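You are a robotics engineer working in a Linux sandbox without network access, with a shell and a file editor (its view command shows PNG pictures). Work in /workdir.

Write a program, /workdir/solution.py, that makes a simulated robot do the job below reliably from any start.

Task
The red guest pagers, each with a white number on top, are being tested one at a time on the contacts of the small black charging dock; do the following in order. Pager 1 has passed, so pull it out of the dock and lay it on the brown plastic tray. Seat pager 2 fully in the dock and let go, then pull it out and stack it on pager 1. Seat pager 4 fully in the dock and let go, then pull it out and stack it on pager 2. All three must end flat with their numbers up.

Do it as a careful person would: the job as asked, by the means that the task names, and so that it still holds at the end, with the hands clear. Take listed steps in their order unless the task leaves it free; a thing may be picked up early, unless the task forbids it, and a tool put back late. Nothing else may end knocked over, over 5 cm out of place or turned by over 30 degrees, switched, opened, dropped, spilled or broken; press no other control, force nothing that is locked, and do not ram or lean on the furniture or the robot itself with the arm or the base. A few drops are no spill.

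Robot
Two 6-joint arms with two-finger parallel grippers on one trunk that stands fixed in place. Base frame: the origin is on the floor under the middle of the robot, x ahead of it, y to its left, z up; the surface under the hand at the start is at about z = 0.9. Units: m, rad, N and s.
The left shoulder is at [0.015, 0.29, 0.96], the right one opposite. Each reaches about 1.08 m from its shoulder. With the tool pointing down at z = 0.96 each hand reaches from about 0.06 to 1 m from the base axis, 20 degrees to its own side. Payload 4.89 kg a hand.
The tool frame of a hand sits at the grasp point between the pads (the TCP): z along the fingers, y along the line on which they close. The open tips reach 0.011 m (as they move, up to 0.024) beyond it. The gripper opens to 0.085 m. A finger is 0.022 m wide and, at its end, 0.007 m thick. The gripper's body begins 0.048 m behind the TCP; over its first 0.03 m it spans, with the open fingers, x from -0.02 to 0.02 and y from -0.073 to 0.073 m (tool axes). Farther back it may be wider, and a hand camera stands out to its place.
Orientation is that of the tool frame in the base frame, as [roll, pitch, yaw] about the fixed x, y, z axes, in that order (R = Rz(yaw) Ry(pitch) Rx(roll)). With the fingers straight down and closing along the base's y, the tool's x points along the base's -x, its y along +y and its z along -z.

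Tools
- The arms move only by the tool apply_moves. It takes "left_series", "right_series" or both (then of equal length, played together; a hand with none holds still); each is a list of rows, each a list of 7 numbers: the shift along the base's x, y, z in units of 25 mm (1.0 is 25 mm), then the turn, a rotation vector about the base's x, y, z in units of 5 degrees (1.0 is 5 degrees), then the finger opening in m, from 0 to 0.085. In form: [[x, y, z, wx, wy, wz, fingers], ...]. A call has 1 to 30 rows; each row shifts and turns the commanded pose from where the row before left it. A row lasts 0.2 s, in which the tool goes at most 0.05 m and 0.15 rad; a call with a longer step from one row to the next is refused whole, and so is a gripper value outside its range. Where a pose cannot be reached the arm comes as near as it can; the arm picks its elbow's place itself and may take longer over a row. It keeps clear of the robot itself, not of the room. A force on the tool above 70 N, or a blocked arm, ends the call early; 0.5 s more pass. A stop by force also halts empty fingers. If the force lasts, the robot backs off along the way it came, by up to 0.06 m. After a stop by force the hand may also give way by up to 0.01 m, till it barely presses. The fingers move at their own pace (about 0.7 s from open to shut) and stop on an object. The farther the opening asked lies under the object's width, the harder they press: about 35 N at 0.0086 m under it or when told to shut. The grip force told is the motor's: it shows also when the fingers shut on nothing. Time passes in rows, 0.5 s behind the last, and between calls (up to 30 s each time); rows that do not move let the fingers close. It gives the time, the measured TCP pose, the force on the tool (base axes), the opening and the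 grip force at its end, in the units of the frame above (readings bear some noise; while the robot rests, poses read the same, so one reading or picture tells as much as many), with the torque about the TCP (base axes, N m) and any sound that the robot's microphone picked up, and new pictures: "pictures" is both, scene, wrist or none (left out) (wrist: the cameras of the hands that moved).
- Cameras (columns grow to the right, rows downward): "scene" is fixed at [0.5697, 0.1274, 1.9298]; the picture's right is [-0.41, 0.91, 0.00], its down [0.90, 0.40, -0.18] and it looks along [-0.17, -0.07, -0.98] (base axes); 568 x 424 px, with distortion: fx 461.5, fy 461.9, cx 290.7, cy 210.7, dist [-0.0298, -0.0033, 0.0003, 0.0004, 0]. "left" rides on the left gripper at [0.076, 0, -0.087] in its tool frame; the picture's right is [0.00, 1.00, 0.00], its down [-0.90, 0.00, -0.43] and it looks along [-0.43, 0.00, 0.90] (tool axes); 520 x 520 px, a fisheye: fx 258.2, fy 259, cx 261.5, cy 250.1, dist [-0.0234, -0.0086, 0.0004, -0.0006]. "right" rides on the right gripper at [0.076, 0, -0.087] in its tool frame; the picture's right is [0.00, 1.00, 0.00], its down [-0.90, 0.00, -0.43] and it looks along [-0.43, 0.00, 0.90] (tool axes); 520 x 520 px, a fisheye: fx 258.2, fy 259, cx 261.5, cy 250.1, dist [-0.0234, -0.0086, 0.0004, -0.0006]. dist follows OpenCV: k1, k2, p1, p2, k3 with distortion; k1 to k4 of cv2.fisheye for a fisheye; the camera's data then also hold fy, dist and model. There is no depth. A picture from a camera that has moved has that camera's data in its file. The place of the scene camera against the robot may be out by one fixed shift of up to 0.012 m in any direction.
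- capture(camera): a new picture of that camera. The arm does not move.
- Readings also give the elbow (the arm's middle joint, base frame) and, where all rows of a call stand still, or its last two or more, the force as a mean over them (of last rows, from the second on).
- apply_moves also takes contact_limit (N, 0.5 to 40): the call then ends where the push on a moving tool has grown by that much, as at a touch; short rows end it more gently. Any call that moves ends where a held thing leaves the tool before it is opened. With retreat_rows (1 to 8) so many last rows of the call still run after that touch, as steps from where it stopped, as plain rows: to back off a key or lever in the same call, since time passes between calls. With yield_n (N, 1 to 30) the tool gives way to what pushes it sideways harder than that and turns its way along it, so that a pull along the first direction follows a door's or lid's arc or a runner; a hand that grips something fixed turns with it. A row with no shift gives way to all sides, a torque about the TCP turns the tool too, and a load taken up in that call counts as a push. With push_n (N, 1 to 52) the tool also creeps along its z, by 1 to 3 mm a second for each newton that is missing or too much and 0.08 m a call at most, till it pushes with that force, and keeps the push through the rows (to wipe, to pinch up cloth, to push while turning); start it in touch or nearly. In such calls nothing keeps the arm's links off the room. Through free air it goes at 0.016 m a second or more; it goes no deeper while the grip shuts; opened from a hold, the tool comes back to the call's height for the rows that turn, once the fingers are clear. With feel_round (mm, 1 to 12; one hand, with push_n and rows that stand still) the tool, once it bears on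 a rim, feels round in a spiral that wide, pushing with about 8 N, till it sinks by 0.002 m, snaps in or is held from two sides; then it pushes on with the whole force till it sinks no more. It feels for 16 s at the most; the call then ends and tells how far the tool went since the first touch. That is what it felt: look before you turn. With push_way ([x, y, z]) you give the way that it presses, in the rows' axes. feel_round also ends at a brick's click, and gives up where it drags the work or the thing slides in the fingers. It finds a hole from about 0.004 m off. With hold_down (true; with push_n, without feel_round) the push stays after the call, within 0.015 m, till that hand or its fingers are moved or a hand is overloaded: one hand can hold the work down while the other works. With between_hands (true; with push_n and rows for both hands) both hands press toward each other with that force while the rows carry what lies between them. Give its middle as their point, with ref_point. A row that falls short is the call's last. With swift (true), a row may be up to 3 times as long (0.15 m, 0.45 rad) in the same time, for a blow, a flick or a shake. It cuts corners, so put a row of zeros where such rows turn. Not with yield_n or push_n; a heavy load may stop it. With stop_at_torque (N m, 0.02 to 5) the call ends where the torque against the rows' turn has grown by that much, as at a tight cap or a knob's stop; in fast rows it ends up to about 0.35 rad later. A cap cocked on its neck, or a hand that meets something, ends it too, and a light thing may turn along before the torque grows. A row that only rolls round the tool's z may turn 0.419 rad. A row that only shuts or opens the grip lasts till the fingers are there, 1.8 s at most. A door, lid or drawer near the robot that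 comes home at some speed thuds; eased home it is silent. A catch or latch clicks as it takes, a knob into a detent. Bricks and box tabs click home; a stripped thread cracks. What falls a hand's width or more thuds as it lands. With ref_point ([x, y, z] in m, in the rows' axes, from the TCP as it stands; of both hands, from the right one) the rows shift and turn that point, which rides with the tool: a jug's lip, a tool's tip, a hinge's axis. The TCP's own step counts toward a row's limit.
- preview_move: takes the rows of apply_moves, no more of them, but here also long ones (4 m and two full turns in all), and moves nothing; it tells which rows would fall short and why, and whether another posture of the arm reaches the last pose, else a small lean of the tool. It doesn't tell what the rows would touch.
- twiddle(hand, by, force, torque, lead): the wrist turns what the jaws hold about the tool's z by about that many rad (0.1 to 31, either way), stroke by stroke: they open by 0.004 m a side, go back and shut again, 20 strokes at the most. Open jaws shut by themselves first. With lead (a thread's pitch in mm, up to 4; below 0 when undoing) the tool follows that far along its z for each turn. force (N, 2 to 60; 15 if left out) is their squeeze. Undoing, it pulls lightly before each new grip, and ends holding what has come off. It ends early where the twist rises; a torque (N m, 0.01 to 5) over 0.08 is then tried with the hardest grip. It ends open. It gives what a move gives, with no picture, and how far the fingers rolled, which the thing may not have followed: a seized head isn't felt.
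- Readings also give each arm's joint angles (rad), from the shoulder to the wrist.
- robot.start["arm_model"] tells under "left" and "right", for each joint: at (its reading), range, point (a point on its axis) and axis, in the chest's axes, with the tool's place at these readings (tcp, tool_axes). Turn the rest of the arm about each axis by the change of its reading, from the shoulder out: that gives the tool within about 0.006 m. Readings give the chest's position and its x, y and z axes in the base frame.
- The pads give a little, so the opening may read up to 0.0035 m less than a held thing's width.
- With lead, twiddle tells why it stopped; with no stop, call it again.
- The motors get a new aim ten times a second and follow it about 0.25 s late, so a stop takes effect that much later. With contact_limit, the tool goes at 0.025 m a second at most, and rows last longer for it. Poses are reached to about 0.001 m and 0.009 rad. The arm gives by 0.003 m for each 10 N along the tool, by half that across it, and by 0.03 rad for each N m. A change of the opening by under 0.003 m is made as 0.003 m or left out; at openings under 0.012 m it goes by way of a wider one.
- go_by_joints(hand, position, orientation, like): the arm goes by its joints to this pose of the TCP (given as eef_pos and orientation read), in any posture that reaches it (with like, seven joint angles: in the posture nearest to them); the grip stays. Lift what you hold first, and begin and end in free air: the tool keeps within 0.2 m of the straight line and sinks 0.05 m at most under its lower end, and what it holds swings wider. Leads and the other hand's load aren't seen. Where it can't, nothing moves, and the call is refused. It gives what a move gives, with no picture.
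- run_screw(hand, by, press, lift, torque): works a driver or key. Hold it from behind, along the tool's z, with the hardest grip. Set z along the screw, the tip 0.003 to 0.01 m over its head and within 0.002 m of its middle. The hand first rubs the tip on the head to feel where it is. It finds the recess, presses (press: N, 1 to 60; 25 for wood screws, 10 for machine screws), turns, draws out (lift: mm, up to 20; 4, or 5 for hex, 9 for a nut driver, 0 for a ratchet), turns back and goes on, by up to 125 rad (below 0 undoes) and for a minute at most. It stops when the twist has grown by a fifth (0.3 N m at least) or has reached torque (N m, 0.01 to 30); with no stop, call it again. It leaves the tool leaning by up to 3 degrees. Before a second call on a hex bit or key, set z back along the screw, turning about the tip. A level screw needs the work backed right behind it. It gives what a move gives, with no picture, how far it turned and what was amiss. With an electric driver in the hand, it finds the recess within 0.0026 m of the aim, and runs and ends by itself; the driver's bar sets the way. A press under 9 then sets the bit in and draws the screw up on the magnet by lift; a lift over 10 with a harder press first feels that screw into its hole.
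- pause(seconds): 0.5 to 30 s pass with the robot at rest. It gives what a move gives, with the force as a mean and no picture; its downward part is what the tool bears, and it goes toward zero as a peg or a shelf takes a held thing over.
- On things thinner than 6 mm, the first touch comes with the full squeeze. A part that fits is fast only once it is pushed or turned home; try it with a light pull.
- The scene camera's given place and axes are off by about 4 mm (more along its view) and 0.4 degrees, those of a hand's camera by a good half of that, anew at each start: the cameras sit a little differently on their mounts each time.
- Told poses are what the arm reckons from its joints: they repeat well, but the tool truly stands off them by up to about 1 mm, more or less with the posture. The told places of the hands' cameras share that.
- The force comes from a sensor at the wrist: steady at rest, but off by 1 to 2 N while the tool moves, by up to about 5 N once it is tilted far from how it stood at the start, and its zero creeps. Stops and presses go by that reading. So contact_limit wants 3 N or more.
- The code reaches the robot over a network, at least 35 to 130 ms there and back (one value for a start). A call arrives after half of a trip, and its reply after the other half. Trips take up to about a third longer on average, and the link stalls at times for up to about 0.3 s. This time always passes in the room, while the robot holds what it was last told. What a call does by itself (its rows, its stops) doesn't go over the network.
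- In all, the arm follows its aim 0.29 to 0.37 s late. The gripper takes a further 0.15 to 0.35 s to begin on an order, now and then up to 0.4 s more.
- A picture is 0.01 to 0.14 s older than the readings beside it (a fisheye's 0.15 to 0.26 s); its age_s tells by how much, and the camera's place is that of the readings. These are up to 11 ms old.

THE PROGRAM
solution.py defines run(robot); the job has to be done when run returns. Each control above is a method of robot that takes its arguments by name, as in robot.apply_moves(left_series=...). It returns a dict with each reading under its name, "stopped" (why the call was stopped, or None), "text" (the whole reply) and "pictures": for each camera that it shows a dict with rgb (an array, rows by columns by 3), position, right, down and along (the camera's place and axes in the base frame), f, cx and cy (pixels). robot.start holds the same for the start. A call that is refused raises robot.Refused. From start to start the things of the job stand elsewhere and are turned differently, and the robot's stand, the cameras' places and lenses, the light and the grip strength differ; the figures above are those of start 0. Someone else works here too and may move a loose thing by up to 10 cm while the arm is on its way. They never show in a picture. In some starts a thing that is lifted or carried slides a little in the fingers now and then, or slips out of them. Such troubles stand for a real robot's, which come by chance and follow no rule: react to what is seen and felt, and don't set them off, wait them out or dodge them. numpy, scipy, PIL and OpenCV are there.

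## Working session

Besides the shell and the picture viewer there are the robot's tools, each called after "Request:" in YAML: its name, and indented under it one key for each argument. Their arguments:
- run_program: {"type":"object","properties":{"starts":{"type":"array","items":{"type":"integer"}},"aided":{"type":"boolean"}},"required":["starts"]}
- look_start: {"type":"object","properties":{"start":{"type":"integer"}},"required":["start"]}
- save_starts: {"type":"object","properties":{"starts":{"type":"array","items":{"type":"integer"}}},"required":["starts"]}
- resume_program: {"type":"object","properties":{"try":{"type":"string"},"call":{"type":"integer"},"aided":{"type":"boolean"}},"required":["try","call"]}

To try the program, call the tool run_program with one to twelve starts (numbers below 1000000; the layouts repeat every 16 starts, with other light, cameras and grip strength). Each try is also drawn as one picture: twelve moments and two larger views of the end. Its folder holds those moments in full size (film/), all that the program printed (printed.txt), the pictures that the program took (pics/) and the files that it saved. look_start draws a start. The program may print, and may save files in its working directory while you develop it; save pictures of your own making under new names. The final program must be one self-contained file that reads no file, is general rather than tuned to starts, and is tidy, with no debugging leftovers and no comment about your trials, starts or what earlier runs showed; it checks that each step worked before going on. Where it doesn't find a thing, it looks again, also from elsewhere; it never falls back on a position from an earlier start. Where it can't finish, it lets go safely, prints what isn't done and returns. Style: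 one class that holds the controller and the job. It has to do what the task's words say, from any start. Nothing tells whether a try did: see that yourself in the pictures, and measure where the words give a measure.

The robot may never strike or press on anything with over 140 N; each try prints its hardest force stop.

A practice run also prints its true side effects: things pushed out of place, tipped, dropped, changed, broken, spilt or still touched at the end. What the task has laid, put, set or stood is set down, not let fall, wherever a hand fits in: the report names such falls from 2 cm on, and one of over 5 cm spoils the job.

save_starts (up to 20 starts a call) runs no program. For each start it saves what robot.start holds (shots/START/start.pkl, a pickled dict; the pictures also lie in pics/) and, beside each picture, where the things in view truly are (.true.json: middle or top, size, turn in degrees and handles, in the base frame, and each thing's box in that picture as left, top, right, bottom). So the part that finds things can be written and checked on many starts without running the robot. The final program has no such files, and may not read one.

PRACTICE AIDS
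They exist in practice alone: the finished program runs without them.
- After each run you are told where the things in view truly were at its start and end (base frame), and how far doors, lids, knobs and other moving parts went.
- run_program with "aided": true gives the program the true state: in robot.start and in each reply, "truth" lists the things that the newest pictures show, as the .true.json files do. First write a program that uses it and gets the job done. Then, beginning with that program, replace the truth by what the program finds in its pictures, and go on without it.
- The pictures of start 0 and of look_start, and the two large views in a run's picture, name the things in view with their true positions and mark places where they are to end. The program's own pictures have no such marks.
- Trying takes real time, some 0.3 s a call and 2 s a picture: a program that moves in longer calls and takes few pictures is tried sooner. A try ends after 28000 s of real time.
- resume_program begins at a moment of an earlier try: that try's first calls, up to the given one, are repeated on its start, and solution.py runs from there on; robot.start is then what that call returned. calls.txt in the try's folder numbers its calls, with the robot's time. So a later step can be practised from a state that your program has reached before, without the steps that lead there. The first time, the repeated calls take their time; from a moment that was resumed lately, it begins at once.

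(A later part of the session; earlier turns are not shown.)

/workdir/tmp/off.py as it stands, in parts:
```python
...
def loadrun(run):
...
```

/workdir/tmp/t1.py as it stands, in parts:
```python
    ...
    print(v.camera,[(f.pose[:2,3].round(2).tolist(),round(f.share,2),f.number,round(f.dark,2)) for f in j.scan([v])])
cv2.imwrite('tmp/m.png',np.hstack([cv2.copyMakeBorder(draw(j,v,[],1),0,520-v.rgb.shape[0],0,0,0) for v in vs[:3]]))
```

```bash
cd /workdir && cat tmp/debug.py; cat tmp/main_inject.py; cat tmp/off.py; cat tmp/lg.sh; tmp/lg.sh 011_start11 220 | tail -70
```

```text
# ======== debug suffix (dev only)
import pickle, time, traceback, copy
LOG = open('log.txt', 'w')
DEPTH = [0]
def log(*a):
    print('  ' * DEPTH[0] + ' '.join(str(x) for x in a), file=LOG, flush=True)
def fmt(x):
    if isinstance(x, np.ndarray) and x.shape == (4, 4):
        if x[2, 2] < -0.3:
            s = np.degrees(swing_and_yaw(x))
            return 'T(%.4f %.4f %.4f y%.0f l%.0f)' % (*x[:3, 3], s[2], np.hypot(s[0], s[1]))
        return 'P(%.4f %.4f %.4f y%.1f t%.1f)' % (*x[:3, 3], np.degrees(yaw_of(x)), np.degrees(tilt_of(x)))
    if isinstance(x, SimpleNamespace):
        if hasattr(x, 'rgb'): return 'view:' + x.camera
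        return '{' + ' '.join(f'{k}={fmt(v)}' for k, v in vars(x).items()) + '}'
    if isinstance(x, (list, tuple)):
        return '[' + ', '.join(fmt(v) for v in x[:5]) + (' ..%d' % len(x) if len(x) > 5 else '') + ']'
    if isinstance(x, (float, np.floating)): return '%.3f' % x
    if isinstance(x, np.ndarray): return str(np.round(x, 3).tolist()) if x.size < 12 else 'arr'
    if callable(x): return 'fn'
    return str(x)
class Proxy:
    def __init__(s, robot):
        s.r = robot; s.start = robot.start; s.Refused = robot.Refused; s.n = 0; s.truth = None; s.t = 0
    def __getattr__(s, name):
        def call(**kw):
            s.n += 1
            r = getattr(s.r, name)(**kw)
            s.t = r.get('t', s.t)
            if name == 'capture':
                s.truth = [t for t in r.get('truth', []) if t['name'] in ('guest pager', 'pager dock', 'order tray')]
                log(f'#{s.n} capture', kw['camera'], [(t['centre'], t['yaw'], t.get('tilt')) for t in s.truth if 'centre' in t and t['name'] == 'guest pager'])
            elif name == 'apply_moves':
                for h in HANDS:
                    if h + '_series' in kw:
                        log(f'#{s.n} t={s.t} {h} rows={len(kw[h + "_series"])} lim={kw.get("contact_limit")} ->', r[h + '_eef_pos'], 'F', r[h + '_ft_force'],
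                            'o', r[h + '_opening'], r[h + '_grasp_force'], 'STOP ' + str(r['stopped']) if r['stopped'] else '',
                            [x for x in r['text'].split('\n') if not x.startswith(('t:', 'left', 'right', 'chest'))] or '')
            return r
        return call
class Debug(PagerJob):
    data = []
    def look(self, camera=None):
        view = super().look(camera)
        self.data.append(dict(call=self.robot.n, cam=view.camera, tool=view.tool, holding=view.holding, truth=self.robot.truth, held=self.held, grasp=self.grasp,
                              mount=dict(self.mount_error), pagers=copy.deepcopy(self.pagers), dock=self.dock, tray=self.tray, hand=self.hand,
                              stack=[f.name for f in traceback.extract_stack()[:-1] if f.name != 'wrapped'][-3:]))
        return view
def wrap(name, enter):
    fn = getattr(Debug, name)
    def wrapped(self, *a, **k):
        t0 = time.process_time()
        if enter:
            log('>', name, *[fmt(x) for x in a if not (isinstance(x, list) and len(x) > 3)]); DEPTH[0] += 1
        try:
            r = fn(self, *a, **k)
        except Exception:
            if name in ('first_look', 'seat', 'stack'): log(traceback.format_exc())
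            raise
        finally:
            if enter: DEPTH[0] -= 1
        extra = ''
        if name == 'recognise' and r is not None and self.robot.truth:
            ps = [t for t in self.robot.truth if t['name'] == 'guest pager' and 'centre' in t]
            if ps:
                t = min(ps, key=lambda t: np.linalg.norm(t['centre'] - r.pose[:3, 3]))
                extra = 'ERR %s yaw %.1f' % (np.round(1000 * (r.pose[:3, 3] - t['centre']), 1), (np.degrees(yaw_of(r.pose)) - t['yaw'] + 45) % 90 - 45)
        if name == 'check_grasp': extra = 'pager in tool ' + fmt(np.linalg.inv(self.grasp)[:3, 3] * 1000) + ' at ' + fmt(self.tool() @ np.linalg.inv(self.grasp))
        if name == 'measure_dock': extra = 'mount %s lamp %s level %.4f' % ((1000 * self.mount_error[self.hand]).round(1), self.lamp_works, self.level)
        if name in ('find_tray',): extra = fmt(self.tray)
        if name == 'first_look': extra = fmt(self.dock) + str({n: fmt(p) for n, p in self.pagers.items()}) + fmt(self.patches)
        if r is not None or extra or not enter:
            log('<', name, fmt(r), extra, '(%.1fs)' % (time.process_time() - t0))
        return r
    setattr(Debug, name, wrapped)
for n_ in 'first_look measure_dock feel_level examine find take put put_aside fetch halt_before is_seated seat lay_on_tray lay_on_stack stack travel park'.split():
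    if hasattr(Debug, n_): wrap(n_, True)
for n_ in 'scan find_tray recognise plan check_grasp lamp_lit'.split():
    if hasattr(Debug, n_): wrap(n_, False)
def run(robot):
    job = Debug(Proxy(robot))
    try:
        MAIN(job)
    except Exception:
        log(traceback.format_exc()); print(traceback.format_exc()[-700:])
    finally:
        pickle.dump(dict(views=job.data, gain=job.gain, seen=job.views_of_voxel, through=job.views_through_voxel, start={k: v for k, v in robot.start.items() if k != 'pictures'}), open('meta.pkl', 'wb'))
        print('time', job.robot.t, 'calls', job.robot.n, 'pics', len(job.data))
def MAIN(job):
    job.run()
import os
def MAIN(job):
    rng = np.random.default_rng(int.from_bytes(os.urandom(4), 'little'))
    real = job.robot.__getattr__('apply_moves'); state = dict(left=5)
    def apply_moves(**kw):
        key = f'{job.hand}_series'
        if job.held is not None and key in kw and 'contact_limit' not in kw and state['left'] > 0:
            rows = kw[key]; start = job.tool()[:3, 3]
            path = start + 0.025 * np.cumsum(np.array(rows)[:, :3], 0)
            names = [f.name for f in traceback.extract_stack()]
            if np.linalg.norm(path[-1, :2] - start[:2]) > 0.05 and 'put_aside' not in names:
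                spots = []
                for k, p in enumerate(path[:-1]):
                    d = np.linalg.norm(p[:2] - job.dock[:2, 3])
                    if 0.008 < d < 0.075: spots.append((k, 'dock', 0.25))
                    q = np.abs(place(np.linalg.inv(job.tray), p)[:2]) - TRAY_OUTER / 2
                    if -0.035 < q.max() < 0.02: spots.append((k, 'trayrim', 0.15))
                    for n, pose in job.pagers.items():
                        if n != job.held and 0.02 < np.linalg.norm(p[:2] - pose[:2, 3]) < 0.07: spots.append((k, f'pager{n}', 0.6))
                if spots:
                    k, what, chance = spots[rng.integers(len(spots))]
                    if rng.random() < chance:
                        state['left'] -= 1
                        log('INJECT', what, 'row', k, path[k].round(3))
                        real(**{key: rows[:k + 1] + [[0] * 6 + [OPEN]] * 2})
                        r = dict(real(**{key: [[0, 0, 0.6, 0, 0, 0, OPEN]] * 2}))
                        r['stopped'] = 'injected'
                        return r
        return real(**kw)
    job.robot.apply_moves = apply_moves
    job.run()
import sys; sys.path.insert(0,'.'); sys.path.insert(0,'tmp')
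import pickle, json, glob, time, numpy as np, cv2
import job as J
from job import *
class Fake:
    def __init__(s,start): s.start=start
def mk(i):
    s=pickle.load(open(f'shots/{i}/start.pkl','rb')); j=PagerJob(Fake(s))
    views={c:j.make_view(c,p) for c,p in s['pictures'].items()}
    T=[t for c in views for t in json.load(open(f'shots/{i}/pics/000_{c}.true.json'))['things']]
    return j,views,T
def dview(j,d,holding=False):
    h=d['cam']
    if h!='scene':
        j.reading=dict(j.reading); j.reading[h+'_eef_pos']=d['pose'][0]; j.reading[h+'_orientation']=Rotation.from_matrix(d['pose'][1]).as_euler('xyz'); j.hand=h
    v=j.make_view(h,d['pic']); v.holding=holding; return v
def truths(T):
    dock=np.array([t for t in T if t['name']=='pager dock'][0]['top']); tr=[t for t in T if t['name']=='order tray' and 'top' in t][0]
    p5=dock+[-.148,.16,.002]; ps={tuple(t['centre']):t for t in T if t['name']=='guest pager' and t['centre'][2]<.915 and np.linalg.norm(t['centre']-p5)>.01}
    ps=sorted(ps.values(),key=lambda t:t['centre'][0])
    P={1:flat(*dock[:2],.921,np.pi/2),5:flat(*p5,np.pi/2),2:flat(*ps[0]['centre'],np.radians(ps[0]['yaw'])),4:flat(*ps[1]['centre'],np.radians(ps[1]['yaw']))}
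    return flat(*dock[:2],.9125),flat(*tr['top'][:2],.904,np.radians(tr['yaw'])),P
def loadpic(run,call,cam):
    p=json.load(open(f'{run}/pics/{call:03d}_{cam}.json')); p['rgb']=cv2.imread(f'{run}/pics/{call:03d}_{cam}.png')[...,::-1].copy(); return p
def loadrun(run):
    run=run if '/' in run else 'runs/'+run
    m=pickle.load(open(f'{run}/meta.pkl','rb')); s=dict(m['start']); s['pictures']={c:loadpic(run,0,c) for c in ('left','right','scene')}
    j=PagerJob(Fake(s)); j.gain=m['gain']; j.views_of_voxel=m['seen']; j.views_through_voxel=m['through']; j.counter=np.ones(GRID.shape[:2],bool)
    M={d['call']:d for d in m['views']}
    ids=[int(f.split('/')[-1].split('_')[0]) for f in glob.glob(f'{run}/pics/*.png')]; ids=sorted(i for i in ids if i)
    for d,i in zip(m['views'],ids): d['id']=i
    def view(call,state=True):
        d=M[call]
        if state: j.mount_error=dict(d['mount']) if 'mount' in d else {h:d['sight'][h]*np.array([-.43,0,.9]) for h in HANDS}; j.pagers=dict(d['pagers']); j.dock=d['dock']; j.tray=d['tray']; j.hand=d['hand']; j.held=d['held']; j.grasp=d['grasp']
        v=j.make_view(d['cam'],loadpic(run,d['id'],d['cam'])); v.tool=d['tool']; v.holding=d['holding']; return v
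    return j,M,view
def draw(j,v,items,scale=2,crop=None):
    im=cv2.resize(np.uint8(np.clip(v.rgb,0,255))[...,::-1],None,fx=scale,fy=scale,interpolation=cv2.INTER_CUBIC).copy()
    for shape,pose,col in items:
        for p in j.outline(v,shape,pose)[1]: cv2.circle(im,tuple(np.int32((p+.5)*scale-.5)),1,col,-1)
    return im
#!/bin/bash
# condensed log
grep -E '^ *(> (seat|stack|put_aside|park|take|put )|< (plan|recognise|put |take|lamp|measure_dock|is_seated|check_grasp False|travel False|halt_before False|examine False))|STOP|INJECT|Trace|Error' runs/$1/log.txt | grep -v 'STOP stopped in row .*changed by as much' | sed -E 's/^ +//; s/pose=//; s/number=/n/; s/share=/s/; s/score=[0-9.]*//; s/\([0-9.]+s\)//; s/np.float64//g' | cut -c1-${2:-150}
< recognise {P(0.6199 -0.0289 0.9353 y178.0 t89.5) nNone } ERR [ 0.9  0.1 -0.7] yaw -2.0 
< recognise {P(0.6197 -0.0288 0.9368 y89.8 t89.4) nNone } ERR [0.7 0.2 0.8] yaw -0.2 
< recognise {P(0.6198 -0.0291 0.9369 y179.4 t89.8) nNone } ERR [ 0.8 -0.1  0.9] yaw -0.6 
< recognise {P(0.6197 -0.0287 0.9365 y89.5 t89.5) nNone } ERR [0.7 0.3 0.5] yaw -0.5 
< recognise None  
< recognise {P(0.6197 -0.0286 0.9364 y179.9 t90.0) n4 } ERR [0.7 0.4 0.4] yaw -0.1 
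< plan {cost=inf hand=left grasp=None}  
< plan {cost=39.347 hand=right grasp=T(0.0000 0.0000 0.0157 y180 l50)}  
> park left
> take 4 T(0.0000 0.0000 0.0157 y180 l50)
< recognise {P(0.6133 -0.0275 0.9318 y88.4 t101.8) nNone } ERR [-5.7  1.5 -4.2] yaw -1.6 
< take False  
< recognise {P(0.6236 -0.0287 0.9360 y89.8 t80.6) nNone } ERR [ 4.6  0.3 -0. ] yaw -0.2 
< recognise {P(0.6208 -0.0287 0.9359 y89.8 t87.1) nNone } ERR [ 1.8  0.3 -0.1] yaw -0.2 
< recognise None  
< recognise {P(0.6195 -0.0289 0.9363 y89.4 t89.5) nNone } ERR [0.5 0.1 0.3] yaw -0.6 
< recognise {P(0.6196 -0.0292 0.9369 y88.9 t89.9) nNone } ERR [ 0.6 -0.2  0.9] yaw -1.1 
< travel False  
< recognise {P(0.6197 -0.0291 0.9367 y89.3 t89.9) nNone } ERR [ 0.7 -0.1  0.7] yaw -0.7 
< recognise {P(0.6184 -0.0326 0.9335 y87.0 t92.7) nNone } ERR [-0.6 -3.6 -2.5] yaw -3.0 
< recognise {P(0.6196 -0.0292 0.9366 y89.4 t89.8) nNone } ERR [ 0.6 -0.2  0.6] yaw -0.6 
< recognise {P(0.6190 -0.0290 0.9369 y89.2 t90.0) nNone } ERR [0.  0.  0.9] yaw -0.8 
< examine False  
> park right
< recognise {P(0.6197 -0.0288 0.9363 y87.7 t89.5) nNone } ERR [0.7 0.2 0.3] yaw -2.3 
< recognise {P(0.6193 -0.0289 0.9369 y88.1 t90.2) nNone } ERR [0.3 0.1 0.9] yaw -1.9 
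< recognise {P(0.6202 -0.0292 0.9359 y89.0 t91.1) nNone } ERR [ 1.2 -0.2 -0.1] yaw -1.0 
< recognise {P(0.6194 -0.0288 0.9367 y88.1 t90.1) nNone } ERR [0.4 0.2 0.7] yaw -1.9 
< recognise {P(0.6180 -0.0307 0.9347 y90.8 t93.4) nNone } ERR [-1.  -1.7 -1.3] yaw 0.8 
< recognise {P(0.6196 -0.0292 0.9365 y89.3 t90.4) nNone } ERR [ 0.6 -0.2  0.5] yaw -0.7 
< recognise {P(0.6206 -0.0233 0.9305 y91.4 t88.3) nNone } ERR [ 1.6  5.7 -5.5] yaw 1.4 
< recognise {P(0.6195 -0.0289 0.9361 y90.0 t90.3) nNone } ERR [0.5 0.1 0.1] yaw -0.0 
< recognise None  
< examine False  
< recognise {P(0.6197 -0.0279 0.9358 y91.0 t90.0) nNone } ERR [ 0.7  1.1 -0.2] yaw 1.0 
< recognise {P(0.6194 -0.0289 0.9363 y88.1 t90.5) nNone } ERR [0.4 0.1 0.3] yaw -1.9 
< recognise {P(0.6200 -0.0294 0.9356 y89.1 t91.0) nNone } ERR [ 1.  -0.4 -0.4] yaw -0.9 
< recognise {P(0.6194 -0.0289 0.9362 y88.2 t90.5) nNone } ERR [0.4 0.1 0.2] yaw -1.8 
< recognise {P(0.6188 -0.0320 0.9332 y88.3 t91.7) nNone } ERR [-0.2 -3.  -2.8] yaw -1.7 
< recognise {P(0.6195 -0.0293 0.9363 y89.3 t90.5) nNone } ERR [ 0.5 -0.3  0.3] yaw -0.7 
< recognise {P(0.6195 -0.0236 0.9308 y90.2 t90.8) nNone } ERR [ 0.5  5.4 -5.2] yaw 0.2 
< recognise {P(0.6196 -0.0291 0.9362 y88.9 t90.1) nNone } ERR [ 0.6 -0.1  0.2] yaw -1.1 
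< recognise {P(0.6194 -0.0295 0.9369 y88.8 t89.8) nNone } ERR [ 0.4 -0.5  0.9] yaw -1.2 
< examine False  
> park right
< recognise {P(0.6201 -0.0289 0.9355 y87.6 t88.3) nNone } ERR [ 1.1  0.1 -0.5] yaw -2.4 
< recognise {P(0.6194 -0.0288 0.9365 y88.8 t89.7) nNone } ERR [0.4 0.2 0.5] yaw -1.2 
< recognise {P(0.6202 -0.0290 0.9358 y89.4 t90.6) nNone } ERR [ 1.2 -0.  -0.2] yaw -0.6 
< recognise {P(0.6195 -0.0288 0.9362 y88.6 t89.6) nNone } ERR [0.5 0.2 0.2] yaw -1.4 
< recognise {P(0.6190 -0.0304 0.9344 y89.2 t91.0) nNone } ERR [-0.  -1.4 -1.6] yaw -0.8 
< recognise {P(0.6197 -0.0290 0.9364 y90.1 t90.3) nNone } ERR [0.7 0.  0.4] yaw 0.1 
< recognise {P(0.6203 -0.0237 0.9319 y87.7 t90.3) nNone } ERR [ 1.3  5.3 -4.1] yaw -2.3 
< recognise {P(0.6195 -0.0289 0.9360 y90.2 t90.3) nNone } ERR [0.5 0.1 0. ] yaw 0.2 
< recognise {P(0.6189 -0.0282 0.9374 y90.0 t89.6) nNone } ERR [-0.1  0.8  1.4] yaw 0.0 
< examine False  
< travel False  
< recognise {P(0.6198 -0.0290 0.9357 y87.8 t89.8) nNone } ERR [ 0.8  0.  -0.3] yaw -2.2 
< recognise {P(0.6197 -0.0288 0.9364 y88.9 t89.8) nNone } ERR [0.7 0.2 0.4] yaw -1.1 
< recognise {P(0.6202 -0.0289 0.9360 y89.3 t90.6) nNone } ERR [ 1.2  0.1 -0. ] yaw -0.7 
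< recognise {P(0.6197 -0.0288 0.9364 y89.1 t89.7) nNone } ERR [0.7 0.2 0.4] yaw -0.9 
< recognise {P(0.6189 -0.0309 0.9342 y88.8 t91.1) nNone } ERR [-0.1 -1.9 -1.8] yaw -1.2 
< recognise {P(0.6198 -0.0289 0.9366 y89.9 t90.1) nNone } ERR [0.8 0.1 0.6] yaw -0.1 
< recognise {P(0.6209 -0.0239 0.9319 y92.0 t88.8) nNone } ERR [ 1.9  5.1 -4.1] yaw 2.0 
< recognise {P(0.6198 -0.0289 0.9364 y90.1 t89.9) nNone } ERR [0.8 0.1 0.4] yaw 0.1 
< recognise {P(0.6197 -0.0292 0.9367 y89.3 t89.7) nNone } ERR [ 0.7 -0.2  0.7] yaw -0.7 
< examine False  
Traceback (most recent call last):
raise RuntimeError(f"pager {number} is nowhere to be seen")
RuntimeError: pager 4 is nowhere to be seen
> park left
```

```bash
cd /workdir && tmp/lg.sh 011_start11 200 | head -n -66 | tail -60; grep -n "INJECT" runs/011_start11/log.txt
```

```text
> park left
< recognise {P(0.6191 -0.0983 0.9120 y-165.5 t0.0) n4 } ERR [ 0.1 -0.3  0. ] yaw -0.5 
< plan {cost=2.257 hand=right grasp=T(0.0000 0.0000 0.0215 y180 l0)}  
> take 4 T(0.0000 0.0000 0.0215 y180 l0)
< recognise {P(0.6190 -0.0980 0.9120 y-165.6 t0.0) n4 } ERR [-0. -0.  0.] yaw -0.6 
< take True  
> put P(0.8181 -0.0402 0.9210 y179.7 t0.0) 0.016
< put True  
< recognise {P(0.8187 -0.0418 0.9210 y179.8 t0.0) n4 } ERR [0.7 0.2 0. ] yaw -0.2 
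< lamp_lit True  
< is_seated True  
> stack [1, 2, 4]
< plan {cost=2.038 hand=right grasp=T(0.0000 0.0000 0.0215 y180 l0)}  
< recognise {P(0.8189 -0.0413 0.9210 y179.9 t0.0) n4 } ERR [0.9 0.7 0. ] yaw -0.1 
< plan {cost=2.034 hand=right grasp=T(0.0000 0.0000 0.0215 y180 l0)}  
> take 4 T(0.0000 0.0000 0.0215 y180 l0)
< recognise {P(0.8193 -0.0416 0.9210 y179.6 t0.0) n4 } ERR [1.3 0.4 0. ] yaw -0.4 
< take True  
< recognise {P(0.4683 0.2596 0.9400 y-88.4 t0.0) n2 } ERR [0.3 0.6 0. ] yaw -0.4 
> put P(0.4683 0.2596 0.9640 y-178.4 t0.0) 0.000
INJECT pager2 row 3 [0.524 0.261 1.001]
< travel False  
< put False  
< plan {cost=0.058 hand=right grasp=T(0.0000 0.0000 0.0130 y180 l0)}  
< recognise {P(0.5781 0.2652 0.9200 y2.8 t9.3) nNone } ERR [ 1.1 -0.8 -2. ] yaw -0.2 
< recognise {P(0.5777 0.2656 0.9210 y92.6 t8.7) nNone } ERR [ 0.7 -0.4 -1. ] yaw -0.4 
< recognise {P(0.5776 0.2666 0.9208 y2.8 t9.5) nNone } ERR [ 0.6  0.6 -1.2] yaw -0.2 
< recognise {P(0.5775 0.2654 0.9212 y2.6 t8.8) nNone } ERR [ 0.5 -0.6 -0.8] yaw -0.4 
< recognise {P(0.5772 0.2654 0.9213 y2.4 t8.9) nNone } ERR [ 0.2 -0.6 -0.7] yaw -0.6 
< recognise {P(0.5775 0.2662 0.9217 y2.4 t9.4) nNone } ERR [ 0.5  0.2 -0.3] yaw -0.6 
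< recognise {P(0.5786 0.2672 0.9202 y1.9 t9.3) nNone } ERR [ 1.6  1.2 -1.8] yaw -1.1 
< recognise {P(0.5777 0.2658 0.9216 y2.7 t8.3) nNone } ERR [ 0.7 -0.2 -0.4] yaw -0.3 
< recognise {P(0.5716 0.2697 0.9146 y91.4 t12.4) nNone } ERR [-5.4  3.7 -7.4] yaw -1.6 
< plan {cost=inf hand=right grasp=None}  
< plan {cost=30.726 hand=left grasp=P(0.0000 0.0160 -0.0164 y-90.0 t30.0)}  
> park right
> take 4 P(0.0000 0.0160 -0.0164 y-90.0 t30.0)
< recognise {T(0.5775 0.2659 0.9211 y-87 l10) nNone } ERR [ 0.5 -0.1 -0.9] yaw 1.1 
< take False  
< recognise {T(0.5778 0.2661 0.9208 y-87 l9) nNone } ERR [ 0.8  0.1 -1.2] yaw -0.4 
< recognise {T(0.5776 0.2661 0.9212 y-87 l9) nNone } ERR [ 0.6  0.1 -0.8] yaw 4.7 
< recognise {P(0.5751 0.2655 0.9191 y93.3 t12.6) nNone } ERR [-1.9 -0.5 -2.9] yaw 0.3 
< recognise {P(0.5778 0.2663 0.9218 y-177.1 t9.0) nNone } ERR [ 0.8  0.3 -0.2] yaw -0.1 
< recognise {P(0.5796 0.2679 0.9199 y92.3 t9.7) nNone } ERR [ 2.6  1.9 -2.1] yaw -0.7 
< recognise {P(0.5778 0.2661 0.9220 y2.7 t9.1) nNone } ERR [0.8 0.1 0. ] yaw -0.3 
< recognise {P(0.5784 0.2638 0.9202 y93.7 t10.6) nNone } ERR [ 1.4 -2.2 -1.8] yaw 0.7 
< recognise {P(0.5781 0.2666 0.9221 y2.5 t8.9) nNone } ERR [1.1 0.6 0.1] yaw -0.5 
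< recognise {P(0.5757 0.2680 0.9186 y1.7 t12.4) nNone } ERR [-1.3  2.  -3.4] yaw -1.3 
< plan {cost=inf hand=left grasp=None}  
< plan {cost=31.550 hand=left grasp=P(0.0000 0.0000 -0.0163 y180.0 t40.0)}  
> take 4 P(0.0000 0.0000 -0.0163 y180.0 t40.0)
< recognise {T(0.5775 0.2658 0.9214 y-177 l10) nNone } ERR [ 0.5 -0.2 -0.6] yaw 3.5 
< take True  
> put_aside
> put P(0.6200 -0.0300 0.9360 y180.0 t90.0)
< put True  
< recognise {P(0.6199 -0.0289 0.9353 y178.0 t89.5) nNone } ERR [ 0.9  0.1 -0.7] yaw -2.0 
< recognise {P(0.6197 -0.0288 0.9368 y89.8 t89.4) nNone } ERR [0.7 0.2 0.8] yaw -0.2 
< recognise {P(0.6198 -0.0291 0.9369 y179.4 t89.8) nNone } ERR [ 0.8 -0.1  0.9] yaw -0.6 
< recognise {P(0.6197 -0.0287 0.9365 y89.5 t89.5) nNone } ERR [0.7 0.3 0.5] yaw -0.5 
163:        INJECT pager1 row 3 [0.505 0.259 0.977]
198:        INJECT pager1 row 0 [0.524 0.259 0.977]
363:        INJECT pager2 row 3 [0.524 0.261 1.001]
```

```bash
cd /workdir && awk '/> put_aside/{f=1} f' runs/011_start11/log.txt | cut -c1-230 | sed -n 1,110p
```

```text
    > put_aside
      > put P(0.6200 -0.0300 0.9360 y180.0 t90.0)
        > travel T(0.6082 -0.0304 0.9600 y-0 l50)
          #169 t=308.0 left rows=17 lim=None -> [0.6089, -0.0295, 0.9582] F [0.7, -1.2, 0.2] o 0.0725 29.2  
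        < travel True  (0.0s)
        #170 capture left [([0.469, 0.259, 0.916], 92.0, 0), ([0.468, 0.259, 0.94], -88.0, 0), ([0.62, -0.029, 0.959], 11.0, 93), ([0.67, 0.12, 0.912], 90.0, 0)]
        < check_grasp True pager in tool [-8.883, 0.228, 9.072] at P(0.6216 -0.0291 0.9592 y-179.7 t95.2) (0.1s)
        #171 t=309.4 left rows=3 lim=None -> [0.6082, -0.0296, 0.9551] F [0.8, -1.6, 0.6] o 0.0725 29.1  
        #172 t=311.5 left rows=8 lim=5 -> [0.6081, -0.0295, 0.9345] F [0.8, -1.3, 1.7] o 0.0725 29.4 STOP stopped in row 8 (left hand): the force on the tool changed by as much as was asked; the commanded pose now lies on the row'
        #173 t=312.9 left rows=2 lim=None -> [0.6081, -0.0295, 0.9345] F [0.8, -1.0, 1.4] o 0.0852 0.0  
        #174 t=314.6 left rows=5 lim=None -> [0.5701, -0.0295, 0.9599] F [0.9, -1.7, 1.0] o 0.0852 0.0  
      < put True  (0.1s)
  < fetch False  (7.9s)
  > fetch 4 fn
    > find 4
      > examine P(0.6200 -0.0300 0.9360 y180.0 t90.0) 4
        > travel T(0.6650 -0.0300 1.0260 y-0 l0)
          #175 t=317.9 left rows=13 lim=None -> [0.6649, -0.0297, 1.0257] F [-0.4, 0.3, 0.5] o 0.0852 0.1  
        < travel True  (0.0s)
        #176 capture left [([0.469, 0.259, 0.916], 92.0, 0), ([0.468, 0.259, 0.94], -88.0, 0), ([0.619, -0.029, 0.936], 180.0, 90), ([0.67, 0.12, 0.912], 90.0, 0)]
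        < recognise {pose=P(0.6199 -0.0289 0.9353 y178.0 t89.5) number=None score=0.925} ERR [ 0.9  0.1 -0.7] yaw -2.0 (0.0s)
        > travel T(0.5917 -0.0572 1.0253 y45 l0)
          #177 t=320.6 left rows=9 lim=None -> [0.5911, -0.0564, 1.0252] F [0.0, 0.5, 0.4] o 0.0852 0.0  
        < travel True  (0.0s)
        #178 capture left [([0.469, 0.259, 0.916], 92.0, 0), ([0.468, 0.259, 0.94], -88.0, 0), ([0.619, -0.029, 0.936], 180.0, 90), ([0.67, 0.12, 0.912], 90.0, 0)]
        < recognise {pose=P(0.6197 -0.0288 0.9368 y89.8 t89.4) number=None score=0.787} ERR [0.7 0.2 0.8] yaw -0.2 (0.4s)
        < recognise {pose=P(0.6198 -0.0291 0.9369 y179.4 t89.8) number=None score=0.633} ERR [ 0.8 -0.1  0.9] yaw -0.6 (0.2s)
        > travel T(0.5917 -0.0006 1.0253 y-45 l0)
          #179 t=325.3 left rows=16 lim=None -> [0.5917, -0.0012, 1.0251] F [0.1, -0.1, 0.2] o 0.0852 0.0  
        < travel True  (0.0s)
        #180 capture left [([0.469, 0.259, 0.916], 92.0, 0), ([0.468, 0.259, 0.94], -88.0, 0), ([0.619, -0.029, 0.936], 180.0, 90), ([0.67, 0.12, 0.912], 90.0, 0)]
        < recognise {pose=P(0.6197 -0.0287 0.9365 y89.5 t89.5) number=None score=0.650} ERR [0.7 0.3 0.5] yaw -0.5 (0.5s)
        < recognise None  (0.2s)
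        > travel T(0.6482 -0.0006 1.0253 y-135 l0)
          #181 t=330.0 left rows=16 lim=None -> [0.6476, -0.0011, 1.0251] F [-0.6, 0.0, 0.4] o 0.0852 0.0  
        < travel True  (0.0s)
        #182 capture left [([0.469, 0.259, 0.916], 92.0, 0), ([0.468, 0.259, 0.94], -88.0, 0), ([0.619, -0.029, 0.936], 180.0, 90), ([0.67, 0.12, 0.912], 90.0, 0)]
        < recognise {pose=P(0.6197 -0.0286 0.9364 y179.9 t90.0) number=4 score=1.167} ERR [0.7 0.4 0.4] yaw -0.1 (0.6s)
      < examine True  (2.3s)
    < plan {cost=inf hand=left grasp=None}  (0.0s)
    < plan {cost=39.347 hand=right grasp=T(0.0000 0.0000 0.0157 y180 l50)}  (0.3s)
    > park left
      > travel T(0.4700 0.1800 1.2200 y0 l0)
        #183 t=337.5 left rows=28 lim=None -> [0.4696, 0.1794, 1.2193] F [-0.1, 0.2, 0.5] o 0.0852 0.0  
      < travel True  (0.1s)
      #184 t=340.8 left rows=13 lim=None -> [0.2998, 0.5489, 1.2991] F [0.2, 0.3, 0.4] o 0.0852 0.1  
    #185 t=343.9 right rows=12 lim=None -> [0.4713, -0.1787, 1.2182] F [0.5, 0.6, 0.0] o 0.0852 0.2  
    > take 4 T(0.0000 0.0000 0.0157 y180 l50)
      > travel T(0.6559 -0.0289 0.9609 y-0 l40)
        #186 t=348.0 right rows=17 lim=None -> [0.6571, -0.0288, 1.0011] F [-1.0, 1.9, -1.2] o 0.0852 0.0  
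        #187 t=350.4 right rows=2 lim=6 -> [0.6569, -0.0286, 0.9594] F [-0.9, 1.8, -1.5] o 0.0852 0.0  
      < travel True  (0.0s)
      #188 capture right [([0.469, 0.259, 0.916], 92.0, 0), ([0.468, 0.259, 0.94], -88.0, 0), ([0.619, -0.029, 0.936], 180.0, 90), ([0.67, 0.12, 0.912], 90.0, 0)]
      < recognise {pose=P(0.6133 -0.0275 0.9318 y88.4 t101.8) number=None score=0.875} ERR [-5.7  1.5 -4.2] yaw -1.6 (0.2s)
    < take False  (0.3s)
  < fetch False  (3.1s)
  > fetch 4 fn
    > find 4
      > examine P(0.6133 -0.0275 0.9318 y178.4 t101.8) 4
        > travel T(0.6583 -0.0288 1.0218 y-2 l0)
          #189 t=353.5 right rows=10 lim=None -> [0.6601, -0.0289, 1.0198] F [0.0, 0.5, -0.2] o 0.0852 0.0  
        < travel True  (0.0s)
        #190 capture right [([0.469, 0.259, 0.916], 92.0, 0), ([0.468, 0.259, 0.94], -88.0, 0), ([0.619, -0.029, 0.936], 180.0, 90), ([0.67, 0.12, 0.912], 90.0, 0)]
        < recognise {pose=P(0.6236 -0.0287 0.9360 y89.8 t80.6) number=None score=0.833} ERR [ 4.6  0.3 -0. ] yaw -0.2 (0.2s)
        > travel T(0.6236 -0.0287 1.0260 y135 l0)
          #191 t=359.2 right rows=23 lim=None -> [0.6254, -0.0289, 1.0241] F [0.7, 1.0, 0.5] o 0.0852 0.1  
        < travel True  (0.0s)
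        #192 capture right [([0.469, 0.259, 0.916], 92.0, 0), ([0.468, 0.259, 0.94], -88.0, 0), ([0.619, -0.029, 0.936], 180.0, 90), ([0.67, 0.12, 0.912], 90.0, 0)]
        < recognise {pose=P(0.6208 -0.0287 0.9359 y89.8 t87.1) number=None score=0.742} ERR [ 1.8  0.3 -0.1] yaw -0.2 (0.5s)
        < recognise None  (0.3s)
        > travel T(0.5925 -0.0570 1.0259 y45 l0)
          #193 t=363.9 right rows=16 lim=None -> [0.5951, -0.0562, 1.0236] F [0.1, 0.8, -0.1] o 0.0852 0.0  
        < travel True  (0.0s)
        #194 capture right [([0.469, 0.259, 0.916], 92.0, 0), ([0.468, 0.259, 0.94], -88.0, 0), ([0.619, -0.029, 0.936], 180.0, 90), ([0.67, 0.12, 0.912], 90.0, 0)]
        < recognise {pose=P(0.6195 -0.0289 0.9363 y89.4 t89.5) number=None score=0.617} ERR [0.5 0.1 0.3] yaw -0.6 (0.7s)
        < recognise {pose=P(0.6196 -0.0292 0.9369 y88.9 t89.9) number=None score=0.592} ERR [ 0.6 -0.2  0.9] yaw -1.1 (0.3s)
        > travel T(0.6196 0.0108 1.0269 y-90 l0)
          #195 t=370.3 right rows=23 lim=None -> [0.6231, 0.0115, 1.0234] F [0.2, 0.7, 0.9] o 0.0852 0.0  
        < travel False  (0.0s)
        #196 capture right [([0.469, 0.259, 0.916], 92.0, 0), ([0.468, 0.259, 0.94], -88.0, 0), ([0.619, -0.029, 0.936], 180.0, 90), ([0.67, 0.12, 0.912], 90.0, 0)]
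        < recognise {pose=P(0.6197 -0.0291 0.9367 y89.3 t89.9) number=None score=0.603} ERR [ 0.7 -0.1  0.7] yaw -0.7 (0.6s)
        < recognise {pose=P(0.6184 -0.0326 0.9335 y87.0 t92.7) number=None score=0.700} ERR [-0.6 -3.6 -2.5] yaw -3.0 (0.3s)
        > travel T(0.5901 -0.0043 1.0235 y-45 l0)
          #197 t=374.1 right rows=10 lim=None -> [0.5903, -0.0045, 1.0237] F [0.9, 0.8, 0.3] o 0.0852 0.1  
        < travel True  (0.0s)
        #198 capture right [([0.469, 0.259, 0.916], 92.0, 0), ([0.468, 0.259, 0.94], -88.0, 0), ([0.619, -0.029, 0.936], 180.0, 90), ([0.67, 0.12, 0.912], 90.0, 0)]
        < recognise {pose=P(0.6196 -0.0292 0.9366 y89.4 t89.8) number=None score=0.592} ERR [ 0.6 -0.2  0.6] yaw -0.6 (0.7s)
        < recognise {pose=P(0.6190 -0.0290 0.9369 y89.2 t90.0) number=None score=0.508} ERR [0.  0.  0.9] yaw -0.8 (0.3s)
      < examine False  (4.4s)
      > park right
        > travel T(0.4700 -0.1800 1.2200 y0 l0)
          #199 t=378.9 right rows=15 lim=None -> [0.4694, -0.1805, 1.2206] F [0.2, 0.4, 0.0] o 0.0852 0.0  
        < travel True  (0.1s)
        #200 t=382.2 right rows=13 lim=None -> [0.2989, -0.5502, 1.3002] F [0.2, 0.6, 0.1] o 0.0852 0.0  
      #201 capture scene [([0.469, 0.259, 0.916], 92.0, 0), ([0.468, 0.259, 0.94], -88.0, 0), ([0.619, -0.029, 0.936], 180.0, 90)]
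      #202 t=385.4 right rows=12 lim=None -> [0.4691, -0.1799, 1.2202] F [0.2, 0.6, 0.2] o 0.0852 0.0  
      #203 t=386.6 right rows=3 lim=None -> [0.4691, -0.1801, 1.2203] F [0.3, 0.5, 0.3] o 0.0852 0.1  
      #204 capture right [([0.469, 0.259, 0.916], 92.0, 0), ([0.468, 0.259, 0.94], -88.0, 0), ([0.619, -0.029, 0.936], 180.0, 90)]
      < find_tray True P(0.4700 0.2550 0.9040 y4.0 t0.0) (0.2s)
      < scan [{pose=P(0.6728 0.1097 0.9120 y90.4 t0.0) share=1.000 number=5 match=0.999 dark=0.000}, {pose=P(0.4737 0.2607 0.9120 y88.1 t0.0) share=0.675 number=2 match=0.988 dark=0.000}, {pose=P(0.6431 -0.0306 0.9120 y89.4 t0.0) 
      > examine P(0.6431 -0.0306 0.9120 y89.4 t0.0) 4
        > travel T(0.6881 -0.0310 1.0020 y-1 l0)
          #205 t=391.8 right rows=20 lim=None -> [0.6876, -0.031, 1.0029] F [0.3, 0.8, 0.3] o 0.0852 0.1  
        < travel True  (0.0s)
        #206 capture right [([0.469, 0.259, 0.916], 92.0, 0), ([0.468, 0.259, 0.94], -88.0, 0), ([0.619, -0.029, 0.936], 180.0, 90), ([0.67, 0.12, 0.912], 90.0, 0)]
        < recognise {pose=P(0.6197 -0.0288 0.9363 y87.7 t89.5) number=None score=1.000} ERR [0.7 0.2 0.3] yaw -2.3 (0.1s)
        > travel T(0.5797 -0.0288 1.0263 y0 l0)
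          #207 t=394.2 right rows=7 lim=None -> [0.5789, -0.0289, 1.027] F [0.8, 0.3, 0.1] o 0.0852 0.1  
        < travel True  (0.0s)
        #208 capture right [([0.469, 0.259, 0.916], 92.0, 0), ([0.468, 0.259, 0.94], -88.0, 0), ([0.619, -0.029, 0.936], 180.0, 90), ([0.67, 0.12, 0.912], 90.0, 0)]
```

```bash
cd /workdir && cat > tmp/v1.py <<'E'
from off import *
j,M,view=loadrun('011_start11')
ims=[]
for c in (176,178,180,182,188,190,192,194,196,206,208,170):
    v=view(c); im=np.uint8(np.clip(v.rgb,0,255))[...,::-1].copy(); cv2.putText(im,str(c),(10,30),0,1,(0,255,0),2); ims.append(im)
cv2.imwrite('tmp/m.png',np.vstack([np.hstack(ims[i:i+4]) for i in (0,4,8)]))
E
python tmp/v1.py
```

```text
(no output)
```

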